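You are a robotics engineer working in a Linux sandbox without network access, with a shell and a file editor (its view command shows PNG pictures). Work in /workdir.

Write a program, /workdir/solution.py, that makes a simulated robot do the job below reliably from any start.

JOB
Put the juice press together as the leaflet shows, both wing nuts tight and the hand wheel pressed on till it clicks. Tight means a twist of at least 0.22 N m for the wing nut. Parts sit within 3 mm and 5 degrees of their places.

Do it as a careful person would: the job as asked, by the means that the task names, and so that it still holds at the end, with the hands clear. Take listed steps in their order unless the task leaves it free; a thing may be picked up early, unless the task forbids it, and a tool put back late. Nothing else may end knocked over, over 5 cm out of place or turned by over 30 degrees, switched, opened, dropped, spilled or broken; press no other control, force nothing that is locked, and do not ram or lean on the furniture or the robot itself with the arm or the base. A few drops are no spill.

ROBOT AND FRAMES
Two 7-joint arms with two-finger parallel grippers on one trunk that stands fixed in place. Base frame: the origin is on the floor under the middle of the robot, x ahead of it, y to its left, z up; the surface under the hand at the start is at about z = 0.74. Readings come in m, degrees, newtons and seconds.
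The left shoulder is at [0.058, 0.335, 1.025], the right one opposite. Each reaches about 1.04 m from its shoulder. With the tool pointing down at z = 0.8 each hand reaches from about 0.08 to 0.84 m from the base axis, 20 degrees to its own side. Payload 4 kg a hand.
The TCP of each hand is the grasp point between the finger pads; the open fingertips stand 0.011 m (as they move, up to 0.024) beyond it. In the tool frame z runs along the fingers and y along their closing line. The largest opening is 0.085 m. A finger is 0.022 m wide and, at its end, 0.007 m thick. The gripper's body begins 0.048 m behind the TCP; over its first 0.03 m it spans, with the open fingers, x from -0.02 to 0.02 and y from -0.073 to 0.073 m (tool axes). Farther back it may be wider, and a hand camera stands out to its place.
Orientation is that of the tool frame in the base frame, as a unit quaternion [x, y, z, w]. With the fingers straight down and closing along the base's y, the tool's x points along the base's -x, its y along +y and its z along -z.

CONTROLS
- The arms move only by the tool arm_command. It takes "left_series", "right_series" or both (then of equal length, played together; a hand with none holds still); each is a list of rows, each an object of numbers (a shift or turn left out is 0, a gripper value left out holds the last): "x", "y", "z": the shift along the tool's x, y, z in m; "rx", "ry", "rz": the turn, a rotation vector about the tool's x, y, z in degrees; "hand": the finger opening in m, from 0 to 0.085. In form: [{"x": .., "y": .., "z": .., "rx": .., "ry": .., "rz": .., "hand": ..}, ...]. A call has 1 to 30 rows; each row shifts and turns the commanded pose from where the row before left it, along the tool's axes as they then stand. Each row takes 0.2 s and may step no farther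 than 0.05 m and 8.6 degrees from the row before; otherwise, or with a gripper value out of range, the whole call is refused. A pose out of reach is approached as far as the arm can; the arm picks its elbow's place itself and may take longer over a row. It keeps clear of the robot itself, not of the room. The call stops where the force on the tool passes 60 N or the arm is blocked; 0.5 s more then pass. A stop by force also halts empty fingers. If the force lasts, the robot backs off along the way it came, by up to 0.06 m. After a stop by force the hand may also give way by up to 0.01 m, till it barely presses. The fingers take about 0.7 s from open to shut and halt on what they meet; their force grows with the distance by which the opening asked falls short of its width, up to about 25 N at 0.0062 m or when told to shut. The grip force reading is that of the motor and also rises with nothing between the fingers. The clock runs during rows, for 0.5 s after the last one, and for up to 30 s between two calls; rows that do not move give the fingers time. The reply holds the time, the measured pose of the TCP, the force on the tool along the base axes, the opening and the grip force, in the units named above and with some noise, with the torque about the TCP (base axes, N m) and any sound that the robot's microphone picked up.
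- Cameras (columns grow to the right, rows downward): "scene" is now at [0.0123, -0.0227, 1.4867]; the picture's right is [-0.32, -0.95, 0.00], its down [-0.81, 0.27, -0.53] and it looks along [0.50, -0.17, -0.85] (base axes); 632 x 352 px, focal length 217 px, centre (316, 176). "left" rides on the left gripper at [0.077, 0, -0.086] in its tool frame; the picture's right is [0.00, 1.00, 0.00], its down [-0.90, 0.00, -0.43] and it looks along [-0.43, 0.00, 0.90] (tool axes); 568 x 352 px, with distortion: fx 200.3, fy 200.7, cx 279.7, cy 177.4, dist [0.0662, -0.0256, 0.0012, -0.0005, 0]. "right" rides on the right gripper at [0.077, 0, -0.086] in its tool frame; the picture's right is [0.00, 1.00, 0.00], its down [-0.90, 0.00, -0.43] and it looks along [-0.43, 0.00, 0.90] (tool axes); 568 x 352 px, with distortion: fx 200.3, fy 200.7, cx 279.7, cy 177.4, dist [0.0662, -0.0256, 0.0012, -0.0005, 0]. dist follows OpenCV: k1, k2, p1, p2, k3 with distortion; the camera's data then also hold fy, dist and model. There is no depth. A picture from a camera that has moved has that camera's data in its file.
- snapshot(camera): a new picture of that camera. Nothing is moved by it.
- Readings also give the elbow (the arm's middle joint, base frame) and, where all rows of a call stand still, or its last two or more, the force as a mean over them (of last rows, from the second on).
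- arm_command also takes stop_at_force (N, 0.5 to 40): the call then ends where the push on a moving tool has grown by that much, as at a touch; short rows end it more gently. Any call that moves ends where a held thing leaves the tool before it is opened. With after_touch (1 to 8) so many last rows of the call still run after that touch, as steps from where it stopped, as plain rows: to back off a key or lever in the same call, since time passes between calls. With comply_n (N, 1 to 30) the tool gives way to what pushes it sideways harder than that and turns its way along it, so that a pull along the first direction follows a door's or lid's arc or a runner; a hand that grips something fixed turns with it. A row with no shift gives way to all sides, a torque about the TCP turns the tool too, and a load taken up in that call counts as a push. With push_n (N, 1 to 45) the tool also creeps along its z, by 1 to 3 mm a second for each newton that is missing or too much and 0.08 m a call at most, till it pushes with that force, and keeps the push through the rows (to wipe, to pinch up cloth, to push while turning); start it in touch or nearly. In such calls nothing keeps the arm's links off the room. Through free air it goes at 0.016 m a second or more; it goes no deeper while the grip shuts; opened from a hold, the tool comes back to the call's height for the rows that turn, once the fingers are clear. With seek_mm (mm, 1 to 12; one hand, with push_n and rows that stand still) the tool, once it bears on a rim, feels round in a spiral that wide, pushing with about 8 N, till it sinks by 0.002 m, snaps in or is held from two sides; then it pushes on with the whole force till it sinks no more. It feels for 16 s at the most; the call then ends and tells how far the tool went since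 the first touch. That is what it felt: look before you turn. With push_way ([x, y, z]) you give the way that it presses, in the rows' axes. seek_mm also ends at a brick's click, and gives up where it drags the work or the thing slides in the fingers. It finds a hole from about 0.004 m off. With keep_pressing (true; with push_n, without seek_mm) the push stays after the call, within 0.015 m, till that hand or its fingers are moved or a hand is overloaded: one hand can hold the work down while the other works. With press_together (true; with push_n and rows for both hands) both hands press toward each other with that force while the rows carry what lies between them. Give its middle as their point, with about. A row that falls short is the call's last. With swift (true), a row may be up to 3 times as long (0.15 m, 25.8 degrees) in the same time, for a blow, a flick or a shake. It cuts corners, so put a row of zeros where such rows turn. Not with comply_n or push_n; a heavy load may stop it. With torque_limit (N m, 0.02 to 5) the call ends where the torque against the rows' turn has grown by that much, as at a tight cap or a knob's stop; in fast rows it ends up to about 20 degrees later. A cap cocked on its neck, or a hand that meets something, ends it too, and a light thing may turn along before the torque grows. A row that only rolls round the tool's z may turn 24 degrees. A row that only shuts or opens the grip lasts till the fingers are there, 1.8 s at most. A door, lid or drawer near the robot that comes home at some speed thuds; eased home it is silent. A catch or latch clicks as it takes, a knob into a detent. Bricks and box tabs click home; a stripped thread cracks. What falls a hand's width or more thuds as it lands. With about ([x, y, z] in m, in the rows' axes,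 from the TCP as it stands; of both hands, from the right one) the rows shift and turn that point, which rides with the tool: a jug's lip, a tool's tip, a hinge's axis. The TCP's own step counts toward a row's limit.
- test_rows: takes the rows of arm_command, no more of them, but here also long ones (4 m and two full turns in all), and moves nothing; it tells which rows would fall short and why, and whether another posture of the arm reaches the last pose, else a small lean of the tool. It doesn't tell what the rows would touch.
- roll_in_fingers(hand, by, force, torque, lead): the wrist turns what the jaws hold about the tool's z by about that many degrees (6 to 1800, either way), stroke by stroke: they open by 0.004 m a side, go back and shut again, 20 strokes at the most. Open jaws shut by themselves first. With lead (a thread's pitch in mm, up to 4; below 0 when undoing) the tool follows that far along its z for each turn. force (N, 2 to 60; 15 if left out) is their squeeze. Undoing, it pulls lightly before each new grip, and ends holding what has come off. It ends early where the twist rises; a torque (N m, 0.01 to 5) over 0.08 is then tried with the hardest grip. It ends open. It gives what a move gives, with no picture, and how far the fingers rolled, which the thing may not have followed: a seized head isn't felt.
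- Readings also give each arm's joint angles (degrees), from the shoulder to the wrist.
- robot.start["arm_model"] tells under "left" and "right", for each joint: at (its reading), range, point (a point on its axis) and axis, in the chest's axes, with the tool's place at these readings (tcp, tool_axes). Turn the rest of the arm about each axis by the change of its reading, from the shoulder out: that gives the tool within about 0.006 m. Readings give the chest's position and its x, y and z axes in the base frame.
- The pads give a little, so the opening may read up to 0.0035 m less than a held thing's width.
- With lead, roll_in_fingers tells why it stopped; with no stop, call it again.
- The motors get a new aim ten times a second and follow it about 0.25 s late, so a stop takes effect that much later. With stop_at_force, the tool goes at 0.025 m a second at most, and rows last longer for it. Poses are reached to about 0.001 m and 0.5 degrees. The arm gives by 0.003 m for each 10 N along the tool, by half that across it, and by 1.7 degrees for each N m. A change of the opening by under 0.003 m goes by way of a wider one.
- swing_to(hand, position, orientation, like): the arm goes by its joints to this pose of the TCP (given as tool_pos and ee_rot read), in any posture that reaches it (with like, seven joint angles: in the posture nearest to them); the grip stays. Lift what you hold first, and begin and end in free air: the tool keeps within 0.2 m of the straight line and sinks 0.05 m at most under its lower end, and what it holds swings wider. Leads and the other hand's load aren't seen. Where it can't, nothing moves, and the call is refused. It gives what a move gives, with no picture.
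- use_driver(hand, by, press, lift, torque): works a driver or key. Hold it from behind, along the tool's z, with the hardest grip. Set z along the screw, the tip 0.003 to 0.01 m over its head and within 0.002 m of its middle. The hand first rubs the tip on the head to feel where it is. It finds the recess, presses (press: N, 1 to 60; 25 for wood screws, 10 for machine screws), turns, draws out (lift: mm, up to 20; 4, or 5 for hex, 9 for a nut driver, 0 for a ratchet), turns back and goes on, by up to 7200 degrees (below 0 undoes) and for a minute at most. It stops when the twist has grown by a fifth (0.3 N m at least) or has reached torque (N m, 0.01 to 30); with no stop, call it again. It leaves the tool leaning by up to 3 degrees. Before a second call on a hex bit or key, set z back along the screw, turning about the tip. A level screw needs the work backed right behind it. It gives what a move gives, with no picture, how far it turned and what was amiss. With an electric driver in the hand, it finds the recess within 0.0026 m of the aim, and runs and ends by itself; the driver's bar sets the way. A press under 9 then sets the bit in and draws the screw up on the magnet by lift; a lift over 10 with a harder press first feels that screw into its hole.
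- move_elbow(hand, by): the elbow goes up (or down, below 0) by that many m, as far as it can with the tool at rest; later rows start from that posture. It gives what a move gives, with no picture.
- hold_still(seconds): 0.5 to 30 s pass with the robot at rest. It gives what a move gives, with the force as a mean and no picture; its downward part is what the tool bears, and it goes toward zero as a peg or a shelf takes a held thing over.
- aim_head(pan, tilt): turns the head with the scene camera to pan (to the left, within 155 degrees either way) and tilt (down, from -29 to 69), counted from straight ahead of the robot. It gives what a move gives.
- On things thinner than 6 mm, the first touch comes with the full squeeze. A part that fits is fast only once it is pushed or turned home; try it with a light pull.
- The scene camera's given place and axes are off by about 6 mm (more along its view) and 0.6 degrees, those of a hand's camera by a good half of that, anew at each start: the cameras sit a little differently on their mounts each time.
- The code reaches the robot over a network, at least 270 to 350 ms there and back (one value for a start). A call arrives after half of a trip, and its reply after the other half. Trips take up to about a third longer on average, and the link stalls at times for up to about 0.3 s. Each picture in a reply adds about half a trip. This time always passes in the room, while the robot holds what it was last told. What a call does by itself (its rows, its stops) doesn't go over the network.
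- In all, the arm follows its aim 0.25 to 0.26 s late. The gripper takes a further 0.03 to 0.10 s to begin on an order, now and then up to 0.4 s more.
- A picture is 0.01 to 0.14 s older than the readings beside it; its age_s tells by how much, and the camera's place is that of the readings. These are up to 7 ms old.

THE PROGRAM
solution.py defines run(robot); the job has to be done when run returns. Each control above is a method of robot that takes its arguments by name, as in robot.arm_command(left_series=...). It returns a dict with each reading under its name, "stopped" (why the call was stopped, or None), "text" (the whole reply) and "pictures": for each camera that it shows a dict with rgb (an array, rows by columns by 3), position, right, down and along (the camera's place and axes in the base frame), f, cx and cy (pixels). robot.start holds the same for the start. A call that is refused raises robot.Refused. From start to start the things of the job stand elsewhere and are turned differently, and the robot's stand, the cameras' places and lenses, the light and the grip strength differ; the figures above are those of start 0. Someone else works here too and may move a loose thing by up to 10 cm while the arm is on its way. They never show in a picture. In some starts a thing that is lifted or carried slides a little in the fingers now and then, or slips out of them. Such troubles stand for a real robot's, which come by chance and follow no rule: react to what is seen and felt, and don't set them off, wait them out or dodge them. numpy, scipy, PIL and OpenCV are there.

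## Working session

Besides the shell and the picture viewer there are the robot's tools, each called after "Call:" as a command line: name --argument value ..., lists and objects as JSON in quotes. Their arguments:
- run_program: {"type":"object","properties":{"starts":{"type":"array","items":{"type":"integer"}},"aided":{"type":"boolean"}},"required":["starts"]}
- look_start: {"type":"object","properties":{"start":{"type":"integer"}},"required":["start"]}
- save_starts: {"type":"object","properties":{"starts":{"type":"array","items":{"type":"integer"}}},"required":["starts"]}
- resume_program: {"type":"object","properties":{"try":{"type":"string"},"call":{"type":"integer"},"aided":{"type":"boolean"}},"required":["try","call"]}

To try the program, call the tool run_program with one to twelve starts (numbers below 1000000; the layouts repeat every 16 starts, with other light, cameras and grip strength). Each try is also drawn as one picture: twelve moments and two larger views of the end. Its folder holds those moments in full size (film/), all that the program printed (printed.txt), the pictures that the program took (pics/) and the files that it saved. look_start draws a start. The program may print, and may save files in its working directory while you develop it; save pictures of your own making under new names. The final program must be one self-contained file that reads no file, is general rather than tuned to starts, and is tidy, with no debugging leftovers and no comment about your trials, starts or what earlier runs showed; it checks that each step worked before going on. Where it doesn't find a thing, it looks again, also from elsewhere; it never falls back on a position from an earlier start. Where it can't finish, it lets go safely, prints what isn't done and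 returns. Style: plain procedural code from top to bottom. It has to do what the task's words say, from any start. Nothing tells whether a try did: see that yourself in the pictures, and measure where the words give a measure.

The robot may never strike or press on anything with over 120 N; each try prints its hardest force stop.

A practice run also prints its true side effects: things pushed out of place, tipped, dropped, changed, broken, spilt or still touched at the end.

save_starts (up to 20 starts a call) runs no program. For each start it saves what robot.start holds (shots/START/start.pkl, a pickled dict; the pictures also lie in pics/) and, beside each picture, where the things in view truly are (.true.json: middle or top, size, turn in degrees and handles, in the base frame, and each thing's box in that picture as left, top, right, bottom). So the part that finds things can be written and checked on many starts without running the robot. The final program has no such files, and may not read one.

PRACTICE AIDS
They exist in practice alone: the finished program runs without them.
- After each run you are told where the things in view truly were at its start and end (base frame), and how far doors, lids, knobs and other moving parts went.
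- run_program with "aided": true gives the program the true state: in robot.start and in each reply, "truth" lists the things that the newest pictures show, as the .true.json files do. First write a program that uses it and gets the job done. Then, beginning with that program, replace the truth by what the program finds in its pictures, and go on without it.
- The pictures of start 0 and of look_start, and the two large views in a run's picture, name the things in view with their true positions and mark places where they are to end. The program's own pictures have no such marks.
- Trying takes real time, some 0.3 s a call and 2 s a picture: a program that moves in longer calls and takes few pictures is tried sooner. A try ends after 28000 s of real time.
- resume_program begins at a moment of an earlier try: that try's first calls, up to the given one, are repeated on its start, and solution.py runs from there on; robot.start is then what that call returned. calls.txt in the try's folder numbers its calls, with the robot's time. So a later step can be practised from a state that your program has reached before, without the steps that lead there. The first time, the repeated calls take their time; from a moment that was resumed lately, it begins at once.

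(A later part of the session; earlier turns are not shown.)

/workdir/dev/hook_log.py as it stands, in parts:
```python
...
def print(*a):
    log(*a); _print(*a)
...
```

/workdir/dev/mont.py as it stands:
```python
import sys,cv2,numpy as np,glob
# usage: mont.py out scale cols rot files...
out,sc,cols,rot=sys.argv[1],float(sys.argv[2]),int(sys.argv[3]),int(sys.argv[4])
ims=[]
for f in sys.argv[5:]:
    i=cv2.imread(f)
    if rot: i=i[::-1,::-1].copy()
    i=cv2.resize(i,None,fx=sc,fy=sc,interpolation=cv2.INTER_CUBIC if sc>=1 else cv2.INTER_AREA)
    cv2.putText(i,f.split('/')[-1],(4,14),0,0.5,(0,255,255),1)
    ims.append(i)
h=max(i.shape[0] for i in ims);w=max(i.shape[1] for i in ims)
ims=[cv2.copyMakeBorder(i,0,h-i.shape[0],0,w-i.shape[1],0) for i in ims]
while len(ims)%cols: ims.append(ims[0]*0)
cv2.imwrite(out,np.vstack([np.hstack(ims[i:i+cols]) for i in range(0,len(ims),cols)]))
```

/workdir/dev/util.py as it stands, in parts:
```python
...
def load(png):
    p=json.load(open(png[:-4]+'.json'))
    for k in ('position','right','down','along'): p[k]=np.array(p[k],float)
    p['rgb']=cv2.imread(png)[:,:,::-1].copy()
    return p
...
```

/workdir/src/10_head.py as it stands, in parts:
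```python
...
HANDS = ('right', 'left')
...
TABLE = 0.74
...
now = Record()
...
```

Call:
run_program --starts '[4,5,6,7,8,9,10,11,12,13,14,15]' --aided true

```text
start 4: the program ran to its end; ended at 128 s after 62 calls; force stops 0; side effects: none; picture: runs/010_start4/film.png
truly, at the start (base frame, m): drain plate middle [0.407, 0.215, 0.755], turned 27.0 degrees; juice strainer middle [0.444, -0.144, 0.757], turned 153.0 degrees; oak stave middle [0.525, 0.182, 0.802], turned -82.0 degrees; oak stave middle [0.531, 0.143, 0.802], turned -82.0 degrees; oak stave middle [0.537, 0.103, 0.802], turned -82.0 degrees; oak stave middle [0.543, 0.064, 0.802], turned -82.0 degrees; oak stave middle [0.548, 0.024, 0.802], turned -82.0 degrees; oak stave middle [0.554, -0.015, 0.802], turned -82.0 degrees; oak stave middle [0.594, 0.193, 0.802], turned -82.0 degrees; oak stave middle [0.6, 0.153, 0.802], turned -82.0 degrees; oak stave middle [0.606, 0.113, 0.802], turned -82.0 degrees; oak stave middle [0.612, 0.074, 0.802], turned -82.0 degrees; oak stave middle [0.618, 0.034, 0.802], turned -82.0 degrees; oak stave middle [0.624, -0.005, 0.802], turned -82.0 degrees; basket hoop middle [0.578, -0.643, 0.749], turned 116.0 degrees; press head middle [0.647, -0.342, 0.798], turned -63.0 degrees
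truly, at the end (base frame, m): drain plate middle [0.407, 0.215, 0.755], turned 27.0 degrees; juice strainer middle [0.444, -0.144, 0.757], turned 153.0 degrees; oak stave middle [0.525, 0.182, 0.802], turned -82.0 degrees; oak stave middle [0.531, 0.143, 0.802], turned -82.0 degrees; oak stave middle [0.537, 0.103, 0.802], turned -82.0 degrees; oak stave middle [0.543, 0.064, 0.802], turned -82.0 degrees; oak stave middle [0.548, 0.024, 0.802], turned -82.0 degrees; oak stave middle [0.554, -0.015, 0.802], turned -82.0 degrees; oak stave middle [0.594, 0.193, 0.802], turned -82.0 degrees; oak stave middle [0.6, 0.153, 0.802], turned -82.0 degrees; oak stave middle [0.606, 0.113, 0.802], turned -82.0 degrees; oak stave middle [0.612, 0.074, 0.802], turned -82.0 degrees; oak stave middle [0.618, 0.034, 0.802], turned -82.0 degrees; oak stave middle [0.624, -0.005, 0.802], turned -82.0 degrees; basket hoop middle [0.578, -0.643, 0.749], turned 116.0 degrees; press head middle [0.647, -0.342, 0.798], turned -63.0 degrees
base [ 0.566 -0.208  0.78 ]
rack [0.5743 0.0886 0.802 ] 12

start 5: the program ran to its end; ended at 116 s after 62 calls; force stops 0; side effects: none; picture: runs/010_start5/film.png
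truly, at the start (base frame, m): drain plate middle [0.514, 0.016, 0.755], turned -146.0 degrees; juice strainer middle [0.408, -0.151, 0.757], turned 47.0 degrees; oak stave middle [0.654, 0.087, 0.802], turned -96.0 degrees; oak stave middle [0.65, 0.047, 0.802], turned -96.0 degrees; oak stave middle [0.645, 0.008, 0.802], turned -96.0 degrees; oak stave middle [0.641, -0.032, 0.802], turned -96.0 degrees; oak stave middle [0.636, -0.072, 0.802], turned -96.0 degrees; oak stave middle [0.632, -0.112, 0.802], turned -96.0 degrees; oak stave middle [0.724, 0.079, 0.802], turned -96.0 degrees; oak stave middle [0.719, 0.04, 0.802], turned -96.0 degrees; oak stave middle [0.715, 0.0, 0.802], turned -96.0 degrees; oak stave middle [0.71, -0.04, 0.802], turned -96.0 degrees; oak stave middle [0.706, -0.08, 0.802], turned -96.0 degrees; oak stave middle [0.701, -0.119, 0.802], turned -96.0 degrees; basket hoop middle [0.418, -0.484, 0.749], turned 102.0 degrees; press head middle [0.62, -0.561, 0.798], turned -70.0 degrees
truly, at the end (base frame, m): drain plate middle [0.514, 0.016, 0.755], turned -146.0 degrees; juice strainer middle [0.408, -0.151, 0.757], turned 47.0 degrees; oak stave middle [0.654, 0.087, 0.802], turned -96.0 degrees; oak stave middle [0.65, 0.047, 0.802], turned -96.0 degrees; oak stave middle [0.645, 0.008, 0.802], turned -96.0 degrees; oak stave middle [0.641, -0.032, 0.802], turned -96.0 degrees; oak stave middle [0.636, -0.072, 0.802], turned -96.0 degrees; oak stave middle [0.632, -0.112, 0.802], turned -96.0 degrees; oak stave middle [0.724, 0.079, 0.802], turned -96.0 degrees; oak stave middle [0.719, 0.04, 0.802], turned -96.0 degrees; oak stave middle [0.715, 0.0, 0.802], turned -96.0 degrees; oak stave middle [0.71, -0.04, 0.802],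 turned -96.0 degrees; oak stave middle [0.706, -0.08, 0.802], turned -96.0 degrees; oak stave middle [0.701, -0.119, 0.802], turned -96.0 degrees; basket hoop middle [0.418, -0.484, 0.749], turned 102.0 degrees; press head middle [0.62, -0.561, 0.798], turned -70.0 degrees
base [ 0.574 -0.256  0.78 ]
rack [ 0.6778 -0.0162  0.802 ] 12

start 6: the program ran to its end; ended at 125 s after 62 calls; force stops 0; side effects: none; picture: runs/010_start6/film.png
truly, at the start (base frame, m): drain plate middle [0.62, 0.213, 0.755], turned -165.0 degrees; juice strainer middle [0.453, 0.129, 0.757], turned -174.0 degrees; oak stave middle [0.564, 0.037, 0.802], turned -83.0 degrees; oak stave middle [0.568, -0.002, 0.802], turned -83.0 degrees; oak stave middle [0.573, -0.042, 0.802], turned -83.0 degrees; oak stave middle [0.578, -0.082, 0.802], turned -83.0 degrees; oak stave middle [0.583, -0.122, 0.802], turned -83.0 degrees; oak stave middle [0.587, -0.161, 0.802], turned -83.0 degrees; oak stave middle [0.633, 0.046, 0.802], turned -83.0 degrees; oak stave middle [0.638, 0.006, 0.802], turned -83.0 degrees; oak stave middle [0.643, -0.034, 0.802], turned -83.0 degrees; oak stave middle [0.647, -0.074, 0.802], turned -83.0 degrees; oak stave middle [0.652, -0.113, 0.802], turned -83.0 degrees; oak stave middle [0.657, -0.153, 0.802], turned -83.0 degrees; basket hoop middle [0.389, -0.413, 0.749], turned -162.0 degrees; press head middle [0.491, -0.642, 0.798], turned 8.0 degrees
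truly, at the end (base frame, m): drain plate middle [0.62, 0.213, 0.755], turned -165.0 degrees; juice strainer middle [0.453, 0.129, 0.757], turned -174.0 degrees; oak stave middle [0.564, 0.037, 0.802], turned -83.0 degrees; oak stave middle [0.568, -0.002, 0.802], turned -83.0 degrees; oak stave middle [0.573, -0.042, 0.802], turned -83.0 degrees; oak stave middle [0.578, -0.082, 0.802], turned -83.0 degrees; oak stave middle [0.583, -0.122, 0.802], turned -83.0 degrees; oak stave middle [0.587, -0.161, 0.802], turned -83.0 degrees; oak stave middle [0.633, 0.046, 0.802], turned -83.0 degrees; oak stave middle [0.638, 0.006, 0.802], turned -83.0 degrees; oak stave middle [0.643, -0.034, 0.802], turned -83.0 degrees; oak stave middle [0.647, -0.074, 0.802], turned -83.0 degrees; oak stave middle [0.652, -0.113, 0.802], turned -83.0 degrees; oak stave middle [0.657, -0.153, 0.802], turned -83.0 degrees; basket hoop middle [0.389, -0.413, 0.749], turned -162.0 degrees; press head middle [0.491, -0.642, 0.798], turned 8.0 degrees
base [ 0.518 -0.264  0.78 ]
rack [ 0.6102 -0.0578  0.802 ] 12

start 7: the program ran to its end; ended at 118 s after 62 calls; force stops 0; side effects: none; picture: runs/010_start7/film.png
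truly, at the start (base frame, m): drain plate middle [0.329, 0.086, 0.755], turned 97.0 degrees; juice strainer middle [0.346, -0.101, 0.757], turned 177.0 degrees; oak stave middle [0.446, 0.168, 0.802], turned -90.0 degrees; oak stave middle [0.446, 0.128, 0.802], turned -90.0 degrees; oak stave middle [0.446, 0.088, 0.802], turned -90.0 degrees; oak stave middle [0.446, 0.048, 0.802], turned -90.0 degrees; oak stave middle [0.446, 0.008, 0.802], turned -90.0 degrees; oak stave middle [0.445, -0.032, 0.802], turned -90.0 degrees; oak stave middle [0.516, 0.168, 0.802], turned -90.0 degrees; oak stave middle [0.516, 0.128, 0.802], turned -90.0 degrees; oak stave middle [0.516, 0.088, 0.802], turned -90.0 degrees; oak stave middle [0.516, 0.048, 0.802], turned -90.0 degrees; oak stave middle [0.516, 0.008, 0.802], turned -90.0 degrees; oak stave middle [0.515, -0.032, 0.802], turned -90.0 degrees; basket hoop middle [0.375, -0.382, 0.749], turned -43.0 degrees; press head middle [0.565, -0.613, 0.798], turned 1.0 degrees
truly, at the end (base frame, m): drain plate middle [0.329, 0.086, 0.755], turned 97.0 degrees; juice strainer middle [0.346, -0.101, 0.757], turned 177.0 degrees; oak stave middle [0.446, 0.168, 0.802], turned -90.0 degrees; oak stave middle [0.446, 0.128, 0.802], turned -90.0 degrees; oak stave middle [0.446, 0.088, 0.802], turned -90.0 degrees; oak stave middle [0.446, 0.048, 0.802], turned -90.0 degrees; oak stave middle [0.446, 0.008, 0.802], turned -90.0 degrees; oak stave middle [0.445, -0.032, 0.802], turned -90.0 degrees; oak stave middle [0.516, 0.168, 0.802], turned -90.0 degrees; oak stave middle [0.516, 0.128, 0.802], turned -90.0 degrees; oak stave middle [0.516, 0.088, 0.802], turned -90.0 degrees; oak stave middle [0.516, 0.048, 0.802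], turned -90.0 degrees; oak stave middle [0.516, 0.008, 0.802], turned -90.0 degrees; oak stave middle [0.515, -0.032, 0.802], turned -90.0 degrees; basket hoop middle [0.375, -0.382, 0.749], turned -43.0 degrees; press head middle [0.565, -0.613, 0.798], turned 1.0 degrees
base [ 0.474 -0.212  0.78 ]
rack [0.4808 0.068  0.802 ] 12

start 8: the program ran to its end; ended at 120 s after 62 calls; force stops 0; side effects: none; picture: runs/010_start8/film.png
truly, at the start (base frame, m): drain plate middle [0.328, -0.13, 0.755], turned 36.0 degrees; juice strainer middle [0.369, 0.114, 0.757], turned 19.0 degrees; oak stave middle [0.444, 0.19, 0.802], turned -89.0 degrees; oak stave middle [0.445, 0.15, 0.802], turned -89.0 degrees; oak stave middle [0.445, 0.11, 0.802], turned -89.0 degrees; oak stave middle [0.446, 0.07, 0.802], turned -89.0 degrees; oak stave middle [0.447, 0.03, 0.802], turned -89.0 degrees; oak stave middle [0.448, -0.01, 0.802], turned -89.0 degrees; oak stave middle [0.514, 0.191, 0.802], turned -89.0 degrees; oak stave middle [0.515, 0.151, 0.802], turned -89.0 degrees; oak stave middle [0.515, 0.111, 0.802], turned -89.0 degrees; oak stave middle [0.516, 0.071, 0.802], turned -89.0 degrees; oak stave middle [0.517, 0.031, 0.802], turned -89.0 degrees; oak stave middle [0.518, -0.009, 0.802], turned -89.0 degrees; basket hoop middle [0.321, -0.505, 0.749], turned 81.0 degrees; press head middle [0.582, -0.501, 0.798], turned 84.0 degrees
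truly, at the end (base frame, m): drain plate middle [0.328, -0.13, 0.755], turned 36.0 degrees; juice strainer middle [0.369, 0.114, 0.757], turned 19.0 degrees; oak stave middle [0.444, 0.19, 0.802], turned -89.0 degrees; oak stave middle [0.445, 0.15, 0.802], turned -89.0 degrees; oak stave middle [0.445, 0.11, 0.802], turned -89.0 degrees; oak stave middle [0.446, 0.07, 0.802], turned -89.0 degrees; oak stave middle [0.447, 0.03, 0.802], turned -89.0 degrees; oak stave middle [0.448, -0.01, 0.802], turned -89.0 degrees; oak stave middle [0.514, 0.191, 0.802], turned -89.0 degrees; oak stave middle [0.515, 0.151, 0.802], turned -89.0 degrees; oak stave middle [0.515, 0.111, 0.802], turned -89.0 degrees; oak stave middle [0.516, 0.071, 0.802], turned -89.0 degrees; oak stave middle [0.517, 0.031, 0.802], turned -89.0 degrees; oak stave middle [0.518, -0.009, 0.802], turned -89.0 degrees; basket hoop middle [0.321, -0.505, 0.749], turned 81.0 degrees; press head middle [0.582, -0.501, 0.798], turned 84.0 degrees
base [ 0.47  -0.208  0.78 ]
rack [0.4808 0.0905 0.802 ] 12

start 9: the program ran to its end; ended at 122 s after 62 calls; force stops 0; side effects: none; picture: runs/010_start9/film.png
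truly, at the start (base frame, m): drain plate middle [0.352, 0.107, 0.755], turned 139.0 degrees; juice strainer middle [0.491, 0.323, 0.757], turned 164.0 degrees; oak stave middle [0.489, 0.245, 0.802], turned -87.0 degrees; oak stave middle [0.491, 0.205, 0.802], turned -87.0 degrees; oak stave middle [0.494, 0.165, 0.802], turned -87.0 degrees; oak stave middle [0.496, 0.125, 0.802], turned -87.0 degrees; oak stave middle [0.498, 0.085, 0.802], turned -87.0 degrees; oak stave middle [0.5, 0.045, 0.802], turned -87.0 degrees; oak stave middle [0.559, 0.249, 0.802], turned -87.0 degrees; oak stave middle [0.561, 0.209, 0.802], turned -87.0 degrees; oak stave middle [0.563, 0.169, 0.802], turned -87.0 degrees; oak stave middle [0.566, 0.129, 0.802], turned -87.0 degrees; oak stave middle [0.568, 0.089, 0.802], turned -87.0 degrees; oak stave middle [0.57, 0.049, 0.802], turned -87.0 degrees; basket hoop middle [0.367, -0.394, 0.749], turned -94.0 degrees; press head middle [0.561, -0.526, 0.798], turned -80.0 degrees
truly, at the end (base frame, m): drain plate middle [0.352, 0.107, 0.755], turned 139.0 degrees; juice strainer middle [0.491, 0.323, 0.757], turned 164.0 degrees; oak stave middle [0.489, 0.245, 0.802], turned -87.0 degrees; oak stave middle [0.491, 0.205, 0.802], turned -87.0 degrees; oak stave middle [0.494, 0.165, 0.802], turned -87.0 degrees; oak stave middle [0.496, 0.125, 0.802], turned -87.0 degrees; oak stave middle [0.498, 0.085, 0.802], turned -87.0 degrees; oak stave middle [0.5, 0.045, 0.802], turned -87.0 degrees; oak stave middle [0.559, 0.249, 0.802], turned -87.0 degrees; oak stave middle [0.561, 0.209, 0.802], turned -87.0 degrees; oak stave middle [0.563, 0.169, 0.802], turned -87.0 degrees; oak stave middle [0.566, 0.129, 0.802], turned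 -87.0 degrees; oak stave middle [0.568, 0.089, 0.802], turned -87.0 degrees; oak stave middle [0.57, 0.049, 0.802], turned -87.0 degrees; basket hoop middle [0.367, -0.394, 0.749], turned -94.0 degrees; press head middle [0.561, -0.526, 0.798], turned -80.0 degrees
base [ 0.518 -0.16   0.78 ]
rack [0.5296 0.147  0.802 ] 12

start 10: the program ran to its end; ended at 118 s after 62 calls; force stops 0; side effects: none; picture: runs/010_start10/film.png
truly, at the start (base frame, m): drain plate middle [0.41, 0.078, 0.755], turned 168.0 degrees; juice strainer middle [0.547, 0.245, 0.757], turned -12.0 degrees; oak stave middle [0.573, 0.124, 0.802], turned -77.0 degrees; oak stave middle [0.582, 0.085, 0.802], turned -77.0 degrees; oak stave middle [0.591, 0.046, 0.802], turned -77.0 degrees; oak stave middle [0.6, 0.007, 0.802], turned -77.0 degrees; oak stave middle [0.609, -0.032, 0.802], turned -77.0 degrees; oak stave middle [0.618, -0.071, 0.802], turned -77.0 degrees; oak stave middle [0.641, 0.139, 0.802], turned -77.0 degrees; oak stave middle [0.65, 0.101, 0.802], turned -77.0 degrees; oak stave middle [0.659, 0.062, 0.802], turned -77.0 degrees; oak stave middle [0.668, 0.023, 0.802], turned -77.0 degrees; oak stave middle [0.677, -0.016, 0.802], turned -77.0 degrees; oak stave middle [0.686, -0.055, 0.802], turned -77.0 degrees; basket hoop middle [0.438, -0.352, 0.749], turned -4.0 degrees; press head middle [0.662, -0.302, 0.798], turned 66.0 degrees
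truly, at the end (base frame, m): drain plate middle [0.41, 0.078, 0.755], turned 168.0 degrees; juice strainer middle [0.547, 0.245, 0.757], turned -12.0 degrees; oak stave middle [0.573, 0.124, 0.802], turned -77.0 degrees; oak stave middle [0.582, 0.085, 0.802], turned -77.0 degrees; oak stave middle [0.591, 0.046, 0.802], turned -77.0 degrees; oak stave middle [0.6, 0.007, 0.802], turned -77.0 degrees; oak stave middle [0.609, -0.032, 0.802], turned -77.0 degrees; oak stave middle [0.618, -0.071, 0.802], turned -77.0 degrees; oak stave middle [0.641, 0.139, 0.802], turned -77.0 degrees; oak stave middle [0.65, 0.101, 0.802], turned -77.0 degrees; oak stave middle [0.659, 0.062, 0.802], turned -77.0 degrees; oak stave middle [0.668, 0.023, 0.802], turned -77.0 degrees; oak stave middle [0.677, -0.016, 0.802], turned -77.0 degrees; oak stave middle [0.686, -0.055, 0.802], turned -77.0 degrees; basket hoop middle [0.438, -0.352, 0.749], turned -4.0 degrees; press head middle [0.662, -0.302, 0.798], turned 66.0 degrees
base [ 0.566 -0.216  0.78 ]
rack [0.6295 0.0344 0.802 ] 12

start 11: the program ran to its end; ended at 122 s after 62 calls; force stops 0; side effects: none; picture: runs/010_start11/film.png
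truly, at the start (base frame, m): drain plate middle [0.398, -0.132, 0.755], turned -29.0 degrees; juice strainer middle [0.297, 0.002, 0.757], turned -63.0 degrees; oak stave middle [0.474, 0.198, 0.802], turned -92.0 degrees; oak stave middle [0.473, 0.158, 0.802], turned -92.0 degrees; oak stave middle [0.471, 0.118, 0.802], turned -92.0 degrees; oak stave middle [0.47, 0.078, 0.802], turned -92.0 degrees; oak stave middle [0.469, 0.038, 0.802], turned -92.0 degrees; oak stave middle [0.468, -0.002, 0.802], turned -92.0 degrees; oak stave middle [0.544, 0.197, 0.802], turned -92.0 degrees; oak stave middle [0.542, 0.157, 0.802], turned -92.0 degrees; oak stave middle [0.541, 0.117, 0.802], turned -92.0 degrees; oak stave middle [0.54, 0.077, 0.802], turned -92.0 degrees; oak stave middle [0.539, 0.037, 0.802], turned -92.0 degrees; oak stave middle [0.538, -0.003, 0.802], turned -92.0 degrees; basket hoop middle [0.326, -0.43, 0.749], turned 104.0 degrees; press head middle [0.593, -0.425, 0.798], turned 97.0 degrees
truly, at the end (base frame, m): drain plate middle [0.398, -0.132, 0.755], turned -29.0 degrees; juice strainer middle [0.297, 0.002, 0.757], turned -63.0 degrees; oak stave middle [0.474, 0.198, 0.802], turned -92.0 degrees; oak stave middle [0.473, 0.158, 0.802], turned -92.0 degrees; oak stave middle [0.471, 0.118, 0.802], turned -92.0 degrees; oak stave middle [0.47, 0.078, 0.802], turned -92.0 degrees; oak stave middle [0.469, 0.038, 0.802], turned -92.0 degrees; oak stave middle [0.468, -0.002, 0.802], turned -92.0 degrees; oak stave middle [0.544, 0.197, 0.802], turned -92.0 degrees; oak stave middle [0.542, 0.157, 0.802], turned -92.0 degrees; oak stave middle [0.541, 0.117, 0.802], turned -92.0 degrees; oak stave middle [0.54, 0.077, 0.802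], turned -92.0 degrees; oak stave middle [0.539, 0.037, 0.802], turned -92.0 degrees; oak stave middle [0.538, -0.003, 0.802], turned -92.0 degrees; basket hoop middle [0.326, -0.43, 0.749], turned 104.0 degrees; press head middle [0.593, -0.425, 0.798], turned 97.0 degrees
base [ 0.482 -0.216  0.78 ]
rack [0.5058 0.0975 0.802 ] 12

start 12: the program ran to its end; ended at 125 s after 62 calls; force stops 0; side effects: none; picture: runs/010_start12/film.png
truly, at the start (base frame, m): drain plate middle [0.287, 0.222, 0.755], turned -117.0 degrees; juice strainer middle [0.292, -0.121, 0.757], turned 13.0 degrees; oak stave middle [0.44, 0.184, 0.802], turned -102.0 degrees; oak stave middle [0.431, 0.145, 0.802], turned -102.0 degrees; oak stave middle [0.423, 0.106, 0.802], turned -102.0 degrees; oak stave middle [0.414, 0.067, 0.802], turned -102.0 degrees; oak stave middle [0.406, 0.028, 0.802], turned -102.0 degrees; oak stave middle [0.397, -0.011, 0.802], turned -102.0 degrees; oak stave middle [0.508, 0.17, 0.802], turned -102.0 degrees; oak stave middle [0.5, 0.13, 0.802], turned -102.0 degrees; oak stave middle [0.491, 0.091, 0.802], turned -102.0 degrees; oak stave middle [0.483, 0.052, 0.802], turned -102.0 degrees; oak stave middle [0.474, 0.013, 0.802], turned -102.0 degrees; oak stave middle [0.466, -0.026, 0.802], turned -102.0 degrees; basket hoop middle [0.305, -0.366, 0.749], turned -126.0 degrees; press head middle [0.508, -0.525, 0.798], turned -95.0 degrees
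truly, at the end (base frame, m): drain plate middle [0.287, 0.222, 0.755], turned -117.0 degrees; juice strainer middle [0.292, -0.121, 0.757], turned 13.0 degrees; oak stave middle [0.44, 0.184, 0.802], turned -102.0 degrees; oak stave middle [0.431, 0.145, 0.802], turned -102.0 degrees; oak stave middle [0.423, 0.106, 0.802], turned -102.0 degrees; oak stave middle [0.414, 0.067, 0.802], turned -102.0 degrees; oak stave middle [0.406, 0.028, 0.802], turned -102.0 degrees; oak stave middle [0.397, -0.011, 0.802], turned -102.0 degrees; oak stave middle [0.508, 0.17, 0.802], turned -102.0 degrees; oak stave middle [0.5, 0.13, 0.802], turned -102.0 degrees; oak stave middle [0.491, 0.091, 0.802], turned -102.0 degrees; oak stave middle [0.483, 0.052, 0.802], turned -102.0 degrees; oak stave middle [0.474, 0.013, 0.802], turned -102.0 degrees; oak stave middle [0.466, -0.026, 0.802], turned -102.0 degrees; basket hoop middle [0.305, -0.366, 0.749], turned -126.0 degrees; press head middle [0.508, -0.525, 0.798], turned -95.0 degrees
base [ 0.47  -0.208  0.78 ]
rack [0.4527 0.0791 0.802 ] 12

start 13: the program ran to its end; ended at 120 s after 59 calls; force stops 0; side effects: none; picture: runs/010_start13/film.png
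truly, at the start (base frame, m): drain plate middle [0.436, 0.092, 0.755], turned -106.0 degrees; juice strainer middle [0.371, -0.078, 0.757], turned -150.0 degrees; oak stave middle [0.555, 0.145, 0.802], turned -90.0 degrees; oak stave middle [0.555, 0.105, 0.802], turned -90.0 degrees; oak stave middle [0.555, 0.065, 0.802], turned -90.0 degrees; oak stave middle [0.555, 0.025, 0.802], turned -90.0 degrees; oak stave middle [0.555, -0.015, 0.802], turned -90.0 degrees; oak stave middle [0.555, -0.055, 0.802], turned -90.0 degrees; oak stave middle [0.625, 0.145, 0.802], turned -90.0 degrees; oak stave middle [0.625, 0.105, 0.802], turned -90.0 degrees; oak stave middle [0.625, 0.065, 0.802], turned -90.0 degrees; oak stave middle [0.625, 0.025, 0.802], turned -90.0 degrees; oak stave middle [0.625, -0.015, 0.802], turned -90.0 degrees; oak stave middle [0.625, -0.055, 0.802], turned -90.0 degrees; basket hoop middle [0.525, -0.491, 0.749], turned 148.0 degrees; press head middle [0.713, -0.675, 0.798], turned 97.0 degrees
truly, at the end (base frame, m): drain plate middle [0.436, 0.092, 0.755], turned -106.0 degrees; juice strainer middle [0.371, -0.078, 0.757], turned -150.0 degrees; oak stave middle [0.555, 0.145, 0.802], turned -90.0 degrees; oak stave middle [0.555, 0.105, 0.802], turned -90.0 degrees; oak stave middle [0.555, 0.065, 0.802], turned -90.0 degrees; oak stave middle [0.555, 0.025, 0.802], turned -90.0 degrees; oak stave middle [0.555, -0.015, 0.802], turned -90.0 degrees; oak stave middle [0.555, -0.055, 0.802], turned -90.0 degrees; oak stave middle [0.625, 0.145, 0.802], turned -90.0 degrees; oak stave middle [0.625, 0.105, 0.802], turned -90.0 degrees; oak stave middle [0.625, 0.065, 0.802], turned -90.0 degrees; oak stave middle [0.625, 0.025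, 0.802], turned -90.0 degrees; oak stave middle [0.625, -0.015, 0.802], turned -90.0 degrees; oak stave middle [0.625, -0.055, 0.802], turned -90.0 degrees; basket hoop middle [0.525, -0.491, 0.749], turned 148.0 degrees; press head middle [0.713, -0.675, 0.798], turned 97.0 degrees
base [ 0.574 -0.264  0.78 ]
rack [0.59  0.045 0.802] 12

start 14: the program ran to its end; ended at 131 s after 62 calls; force stops 0; side effects: none; picture: runs/010_start14/film.png
truly, at the start (base frame, m): drain plate middle [0.359, 0.036, 0.755], turned -79.0 degrees; juice strainer middle [0.318, -0.172, 0.757], turned -175.0 degrees; oak stave middle [0.462, 0.239, 0.802], turned -87.0 degrees; oak stave middle [0.464, 0.199, 0.802], turned -87.0 degrees; oak stave middle [0.467, 0.159, 0.802], turned -87.0 degrees; oak stave middle [0.469, 0.119, 0.802], turned -87.0 degrees; oak stave middle [0.471, 0.079, 0.802], turned -87.0 degrees; oak stave middle [0.473, 0.039, 0.802], turned -87.0 degrees; oak stave middle [0.532, 0.243, 0.802], turned -87.0 degrees; oak stave middle [0.534, 0.203, 0.802], turned -87.0 degrees; oak stave middle [0.537, 0.163, 0.802], turned -87.0 degrees; oak stave middle [0.539, 0.123, 0.802], turned -87.0 degrees; oak stave middle [0.541, 0.083, 0.802], turned -87.0 degrees; oak stave middle [0.543, 0.043, 0.802], turned -87.0 degrees; basket hoop middle [0.371, -0.429, 0.749], turned 123.0 degrees; press head middle [0.597, -0.364, 0.798], turned -83.0 degrees
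truly, at the end (base frame, m): drain plate middle [0.359, 0.036, 0.755], turned -79.0 degrees; juice strainer middle [0.318, -0.172, 0.757], turned -175.0 degrees; oak stave middle [0.462, 0.239, 0.802], turned -87.0 degrees; oak stave middle [0.464, 0.199, 0.802], turned -87.0 degrees; oak stave middle [0.467, 0.159, 0.802], turned -87.0 degrees; oak stave middle [0.469, 0.119, 0.802], turned -87.0 degrees; oak stave middle [0.471, 0.079, 0.802], turned -87.0 degrees; oak stave middle [0.473, 0.039, 0.802], turned -87.0 degrees; oak stave middle [0.532, 0.243, 0.802], turned -87.0 degrees; oak stave middle [0.534, 0.203, 0.802], turned -87.0 degrees; oak stave middle [0.537, 0.163, 0.802], turned -87.0 degrees; oak stave middle [0.539, 0.123, 0.802], turned -87.0 degrees; oak stave middle [0.541, 0.083, 0.802], turned -87.0 degrees; oak stave middle [0.543, 0.043, 0.802], turned -87.0 degrees; basket hoop middle [0.371, -0.429, 0.749], turned 123.0 degrees; press head middle [0.597, -0.364, 0.798], turned -83.0 degrees
base [ 0.47  -0.212  0.78 ]
rack [0.5027 0.141  0.802 ] 12

start 15: the program ran to its end; ended at 131 s after 62 calls; force stops 0; side effects: none; picture: runs/010_start15/film.png
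truly, at the start (base frame, m): drain plate middle [0.34, 0.135, 0.755], turned -122.0 degrees; juice strainer middle [0.353, -0.197, 0.757], turned -64.0 degrees; oak stave middle [0.477, 0.182, 0.802], turned -58.0 degrees; oak stave middle [0.498, 0.148, 0.802], turned -58.0 degrees; oak stave middle [0.52, 0.114, 0.802], turned -58.0 degrees; oak stave middle [0.541, 0.08, 0.802], turned -58.0 degrees; oak stave middle [0.562, 0.046, 0.802], turned -58.0 degrees; oak stave middle [0.583, 0.012, 0.802], turned -58.0 degrees; oak stave middle [0.537, 0.219, 0.802], turned -58.0 degrees; oak stave middle [0.558, 0.185, 0.802], turned -58.0 degrees; oak stave middle [0.579, 0.151, 0.802], turned -58.0 degrees; oak stave middle [0.6, 0.117, 0.802], turned -58.0 degrees; oak stave middle [0.621, 0.083, 0.802], turned -58.0 degrees; oak stave middle [0.643, 0.049, 0.802], turned -58.0 degrees; basket hoop middle [0.351, -0.36, 0.749], turned 161.0 degrees; press head middle [0.656, -0.527, 0.798], turned 142.0 degrees
truly, at the end (base frame, m): drain plate middle [0.34, 0.135, 0.755], turned -122.0 degrees; juice strainer middle [0.353, -0.197, 0.757], turned -64.0 degrees; oak stave middle [0.477, 0.182, 0.802], turned -58.0 degrees; oak stave middle [0.498, 0.148, 0.802], turned -58.0 degrees; oak stave middle [0.52, 0.114, 0.802], turned -58.0 degrees; oak stave middle [0.541, 0.08, 0.802], turned -58.0 degrees; oak stave middle [0.562, 0.046, 0.802], turned -58.0 degrees; oak stave middle [0.583, 0.012, 0.802], turned -58.0 degrees; oak stave middle [0.537, 0.219, 0.802], turned -58.0 degrees; oak stave middle [0.558, 0.185, 0.802], turned -58.0 degrees; oak stave middle [0.579, 0.151, 0.802], turned -58.0 degrees; oak stave middle [0.6, 0.117, 0.802], turned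 -58.0 degrees; oak stave middle [0.621, 0.083, 0.802], turned -58.0 degrees; oak stave middle [0.643, 0.049, 0.802], turned -58.0 degrees; basket hoop middle [0.351, -0.36, 0.749], turned 161.0 degrees; press head middle [0.656, -0.527, 0.798], turned 142.0 degrees
base [ 0.474 -0.16   0.78 ]
rack [0.5599 0.1155 0.802 ] 12
```

```bash
cd /workdir; ls -la --time-style=full-iso runs/010*/printed.txt; ls runs/010_start4 runs/010_start4/pics | tr '\n' ' '
```

```text
-rw-r--r-- 1 agent agent 59 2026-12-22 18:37:41.845554109 +0000 runs/010_start10/printed.txt
-rw-r--r-- 1 agent agent 59 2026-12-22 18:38:46.751779944 +0000 runs/010_start11/printed.txt
-rw-r--r-- 1 agent agent 59 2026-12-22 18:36:33.573764178 +0000 runs/010_start12/printed.txt
-rw-r--r-- 1 agent agent 56 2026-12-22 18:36:35.210172428 +0000 runs/010_start13/printed.txt
-rw-r--r-- 1 agent agent 59 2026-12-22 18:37:42.866391479 +0000 runs/010_start14/printed.txt
-rw-r--r-- 1 agent agent 59 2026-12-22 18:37:47.093130927 +0000 runs/010_start15/printed.txt
-rw-r--r-- 1 agent agent 59 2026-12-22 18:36:34.381730055 +0000 runs/010_start4/printed.txt
-rw-r--r-- 1 agent agent 62 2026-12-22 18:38:46.651183142 +0000 runs/010_start5/printed.txt
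-rw-r--r-- 1 agent agent 62 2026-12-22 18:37:43.786296817 +0000 runs/010_start6/printed.txt
-rw-r--r-- 1 agent agent 59 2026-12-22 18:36:30.703355624 +0000 runs/010_start7/printed.txt
-rw-r--r-- 1 agent agent 59 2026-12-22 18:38:48.842254559 +0000 runs/010_start8/printed.txt
-rw-r--r-- 1 agent agent 59 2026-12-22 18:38:49.005789786 +0000 runs/010_start9/printed.txt
runs/010_start4: calls.txt film film.png log.txt pics printed.txt solution.py  runs/010_start4/pics: 000_left.json 000_left.png 000_right.json 000_right.png 000_scene.json 000_scene.png 006_right.json 006_right.png 008_right.json 008_right.png 011_right.json 011_right.png 013_right.json 013_right.png 017_left.json 017_left.png 019_left.json 019_left.png 022_left.json 022_left.png 024_left.json 024_left.png 027_left.json 027_left.png 029_left.json 029_left.png 032_left.json 032_left.png 034_left.json 034_left.png 037_left.json 037_left.png 039_left.json 039_left.png 042_left.json 042_left.png 044_left.json 044_left.png 047_left.json 047_left.png 051_left.json 051_left.png 056_right.json 056_right.png 059_right.json 059_right.png 061_right.json 061_right.png 064_right.json 064_right.png 066_right.json 066_right.png 069_right.json 069_right.png 071_right.json 071_right.png 074_right.json 074_right.png 078_right.json 078_right.png 
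```

```bash
cd /workdir; mkdir -p data; for s in 0 2 3; do ln -sfn ../runs/009_start$s data/$s; done; for s in 4 5 6 7 8 9 10 11 12 13 14 15; do ln -sfn ../runs/010_start$s data/$s; done; python dev/mont.py pics/a.png 0.7 5 0 $(ls data/10/pics/*.png | grep -v 000_ | head -25)
```

```text
(no output)
```

View /workdir/pics/a.png

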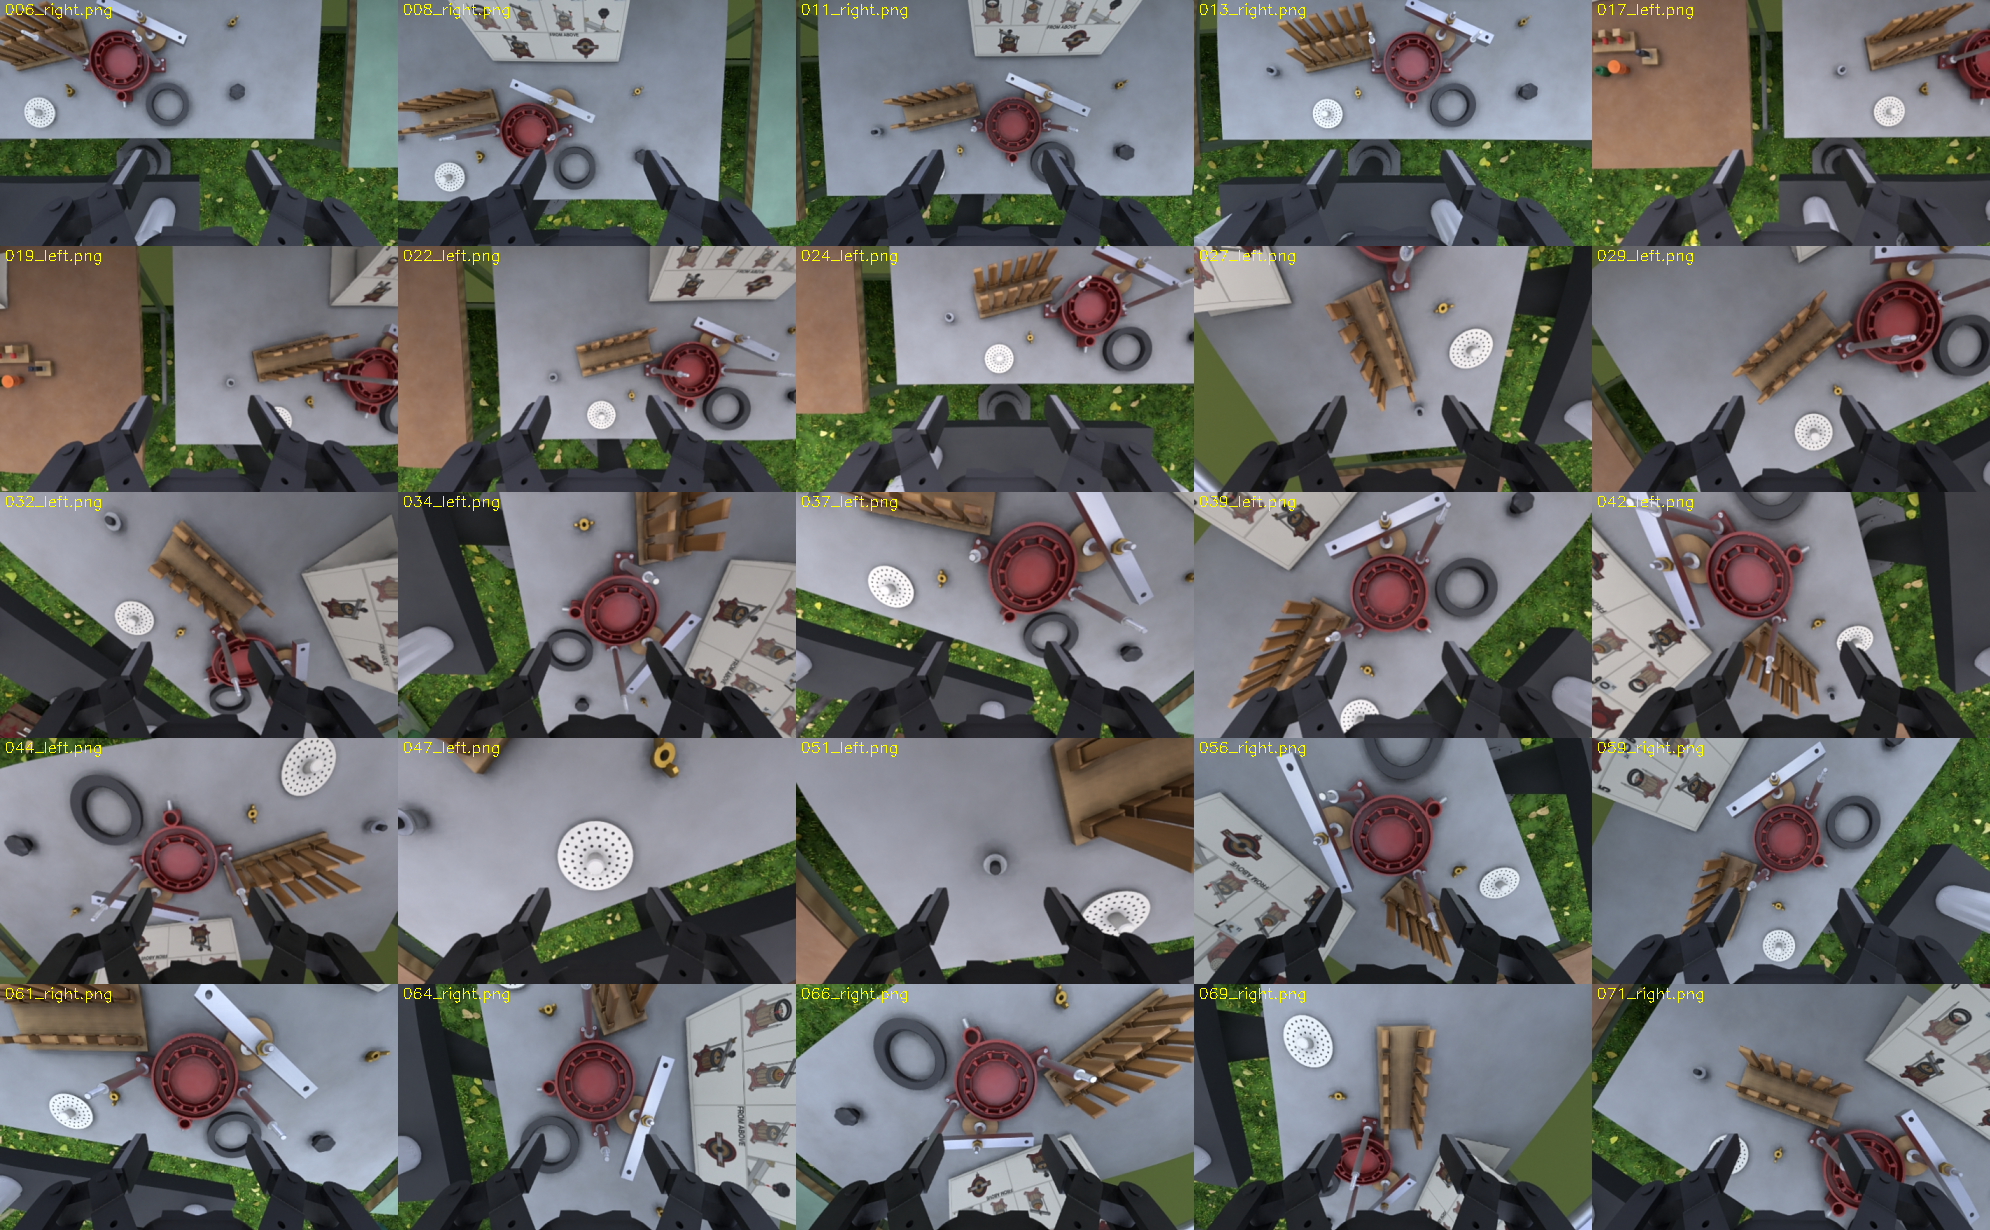

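```bash
cd /workdir; cat > src/20_pictures.py <<'E'

# ---------------------------------------------------------------- pictures

def lens(picture, x, y):
    k1, k2, p1, p2, k3 = picture.distortion
    r2 = np.minimum(x * x + y * y, 3.2)
    gain = 1 + r2 * (k1 + r2 * (k2 + r2 * k3))
    return (picture.fx * (x * gain + 2 * p1 * x * y + p2 * (r2 + 2 * x * x)) + picture.cx,
            picture.fy * (y * gain + 2 * p2 * x * y + p1 * (r2 + 2 * y * y)) + picture.cy)


def camera_of(picture, mount=None):
    """Place and axes of the camera, corrected for how it sits on its mount."""
    mount = now.mount[picture.hand] if mount is None else mount
    return (picture.position + picture.frame @ mount[:3],
            picture.frame @ Rotation.from_rotvec(mount[3:], degrees=True).as_matrix())


def project(picture, points, mount=None):
    """Pixels of points, and whether each lies in the picture, clear of the open fingers."""
    position, frame = camera_of(picture, mount)
    x, y, depth = np.moveaxis((points - position) @ frame, -1, 0)
    x, y = x / np.maximum(depth, 0.01), y / np.maximum(depth, 0.01)
    u, v = lens(picture, x, y)
    rows, columns = picture.rgb.shape[:2]
    hidden = (y > 0.52) | (y > 0.13) & (abs(x) > 0.31) & (y > 0.5 * abs(x) - 0.16)
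    return np.stack([u, v], -1), (depth > 0.01) & (u > 3) & (v > 3) & (u < columns - 4) & (v < rows - 4) & ~hidden


def ground(centre, reach, cell, z):
    """A level grid of points."""
    x, y = (np.arange(-r, r + cell / 2, cell) + c for c, r in zip(centre, np.broadcast_to(reach, 2)))
    return np.stack(np.meshgrid(x, y, [z], indexing='ij'), -1)[:, :, 0]


def from_above(picture, grid):
    """The picture's colours at the points of a grid, and where it shows them."""
    pixels, shown = project(picture, grid)
    return cv2.remap(picture.rgb, pixels.astype(np.float32), None, cv2.INTER_LINEAR), shown


def prepared(hand, data):
    """A camera's picture with its colours scaled so that the grey table reads 1."""
    picture = Record(hand=hand, rgb=data['rgb'].astype(np.float32), position=np.array(data['position']),
                     frame=np.c_[data['right'], data['down'], data['along']], cx=data['cx'], cy=data['cy'],
                     fx=data['f'], fy=data.get('fy', data['f']), distortion=data.get('dist', np.zeros(5)))
    colours, shown = from_above(picture, ground(picture.position, 0.9 * (picture.position[2] - TABLE), 0.004, TABLE))
    colours = colours[shown & (colours.max(-1) < 1.4 * colours.min(-1))]
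    if len(colours) > 100:
        brightness = colours.mean(1)
        now.grey[hand] = np.median(colours[brightness > 0.6 * np.percentile(brightness, 90)], axis=0)
    picture.rgb /= now.grey[hand]
    return picture


def look(hand):
    return prepared(hand, now.robot.snapshot(camera=hand)['pictures'][hand])

E
cat > dev/lab.py <<'E'
import glob,re,json,sys,pickle,os,time
os.chdir('/workdir')
exec(''.join(open(f).read() for f in sorted(glob.glob('/workdir/src/*.py'))))
np.set_printoptions(precision=4,suppress=True,linewidth=190)
def reset():
    now.mount={h:np.zeros(6) for h in HANDS}; now.grey={h:np.full(3,150.) for h in HANDS}
reset()
def loadpic(f):
    d=json.load(open(f[:-4]+'.json')); d['rgb']=cv2.imread(f)[:,:,::-1].copy()
    p=prepared('left' if 'left' in os.path.basename(f) else 'right',d); p.file=f; return p
def pics(s):
    return [loadpic(f) for f in sorted(glob.glob(f'data/{s}/pics/*.png')) if '000_' not in f and 'scene' not in f]
STARTS=[0]+list(range(2,16))
def truth(s):
    T={}
    for f in glob.glob(f'shots/{s%16}/pics/*.true.json'):
        for t in json.load(open(f))['things']:
            T.setdefault(t['name'],[])
            if not any(np.linalg.norm(np.array(t['centre'])-u['centre'])<0.01 for u in T[t['name']]): T[t['name']].append(t)
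    return T
def show(i): return (np.clip(i*150,0,255)).astype(np.uint8)[...,::-1].copy()
def tile(ims,cols,out='pics/a.png'):
    h=max(i.shape[0] for i in ims);w=max(i.shape[1] for i in ims)
    ims=[cv2.copyMakeBorder(i,0,h-i.shape[0]+2,0,w-i.shape[1]+2,0) for i in ims]
    while len(ims)%cols: ims.append(ims[0]*0)
    cv2.imwrite(out,np.vstack([np.hstack(ims[i:i+cols]) for i in range(0,len(ims),cols)]))
def label(i,t): cv2.putText(i,str(t),(4,14),0,0.5,(0,255,255),1); return i
E
cat > dev/a1.py <<'E'
exec(open('/workdir/dev/lab.py').read())
ims=[]
for s in STARTS:
    P=pics(s); print(s,len(P),[now.grey[h].round() for h in HANDS])
    g=ground((0.58,-0.15),(0.42,0.7),0.0028,0.755)
    a=[]
    for p in P[:8]:
        c,sh=from_above(p,g); c[~sh]=np.nan; a.append(c)
    m=np.nan_to_num(np.nanmedian(a,axis=0))
    ims.append(label(show(m[::-1,::-1]),s))
tile(ims,4)
E
python dev/a1.py 2>/dev/null
```

```text
0 27 [array([161., 162., 176.], dtype=float32), array([169., 174., 198.], dtype=float32)]
2 27 [array([151., 151., 157.], dtype=float32), array([153., 151., 155.], dtype=float32)]
3 27 [array([107., 108., 117.], dtype=float32), array([140., 136., 142.], dtype=float32)]
4 27 [array([144., 137., 145.], dtype=float32), array([128., 132., 147.], dtype=float32)]
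5 27 [array([121., 123., 136.], dtype=float32), array([138., 133., 140.], dtype=float32)]
6 27 [array([153., 157., 169.], dtype=float32), array([157., 161., 175.], dtype=float32)]
7 27 [array([119., 118., 127.], dtype=float32), array([152., 152., 164.], dtype=float32)]
8 27 [array([144., 142., 147.], dtype=float32), array([163., 162., 166.], dtype=float32)]
9 27 [array([162., 169., 185.], dtype=float32), array([197., 199., 208.], dtype=float32)]
10 27 [array([143., 151., 165.], dtype=float32), array([143., 145., 155.], dtype=float32)]
11 27 [array([154., 155., 156.], dtype=float32), array([134., 135., 139.], dtype=float32)]
12 27 [array([199., 190., 200.], dtype=float32), array([220., 218., 233.], dtype=float32)]
13 26 [array([132., 133., 142.], dtype=float32), array([130., 128., 133.], dtype=float32)]
14 27 [array([130., 131., 137.], dtype=float32), array([127., 128., 134.], dtype=float32)]
15 27 [array([162., 159., 162.], dtype=float32), array([169., 168., 179.], dtype=float32)]
```

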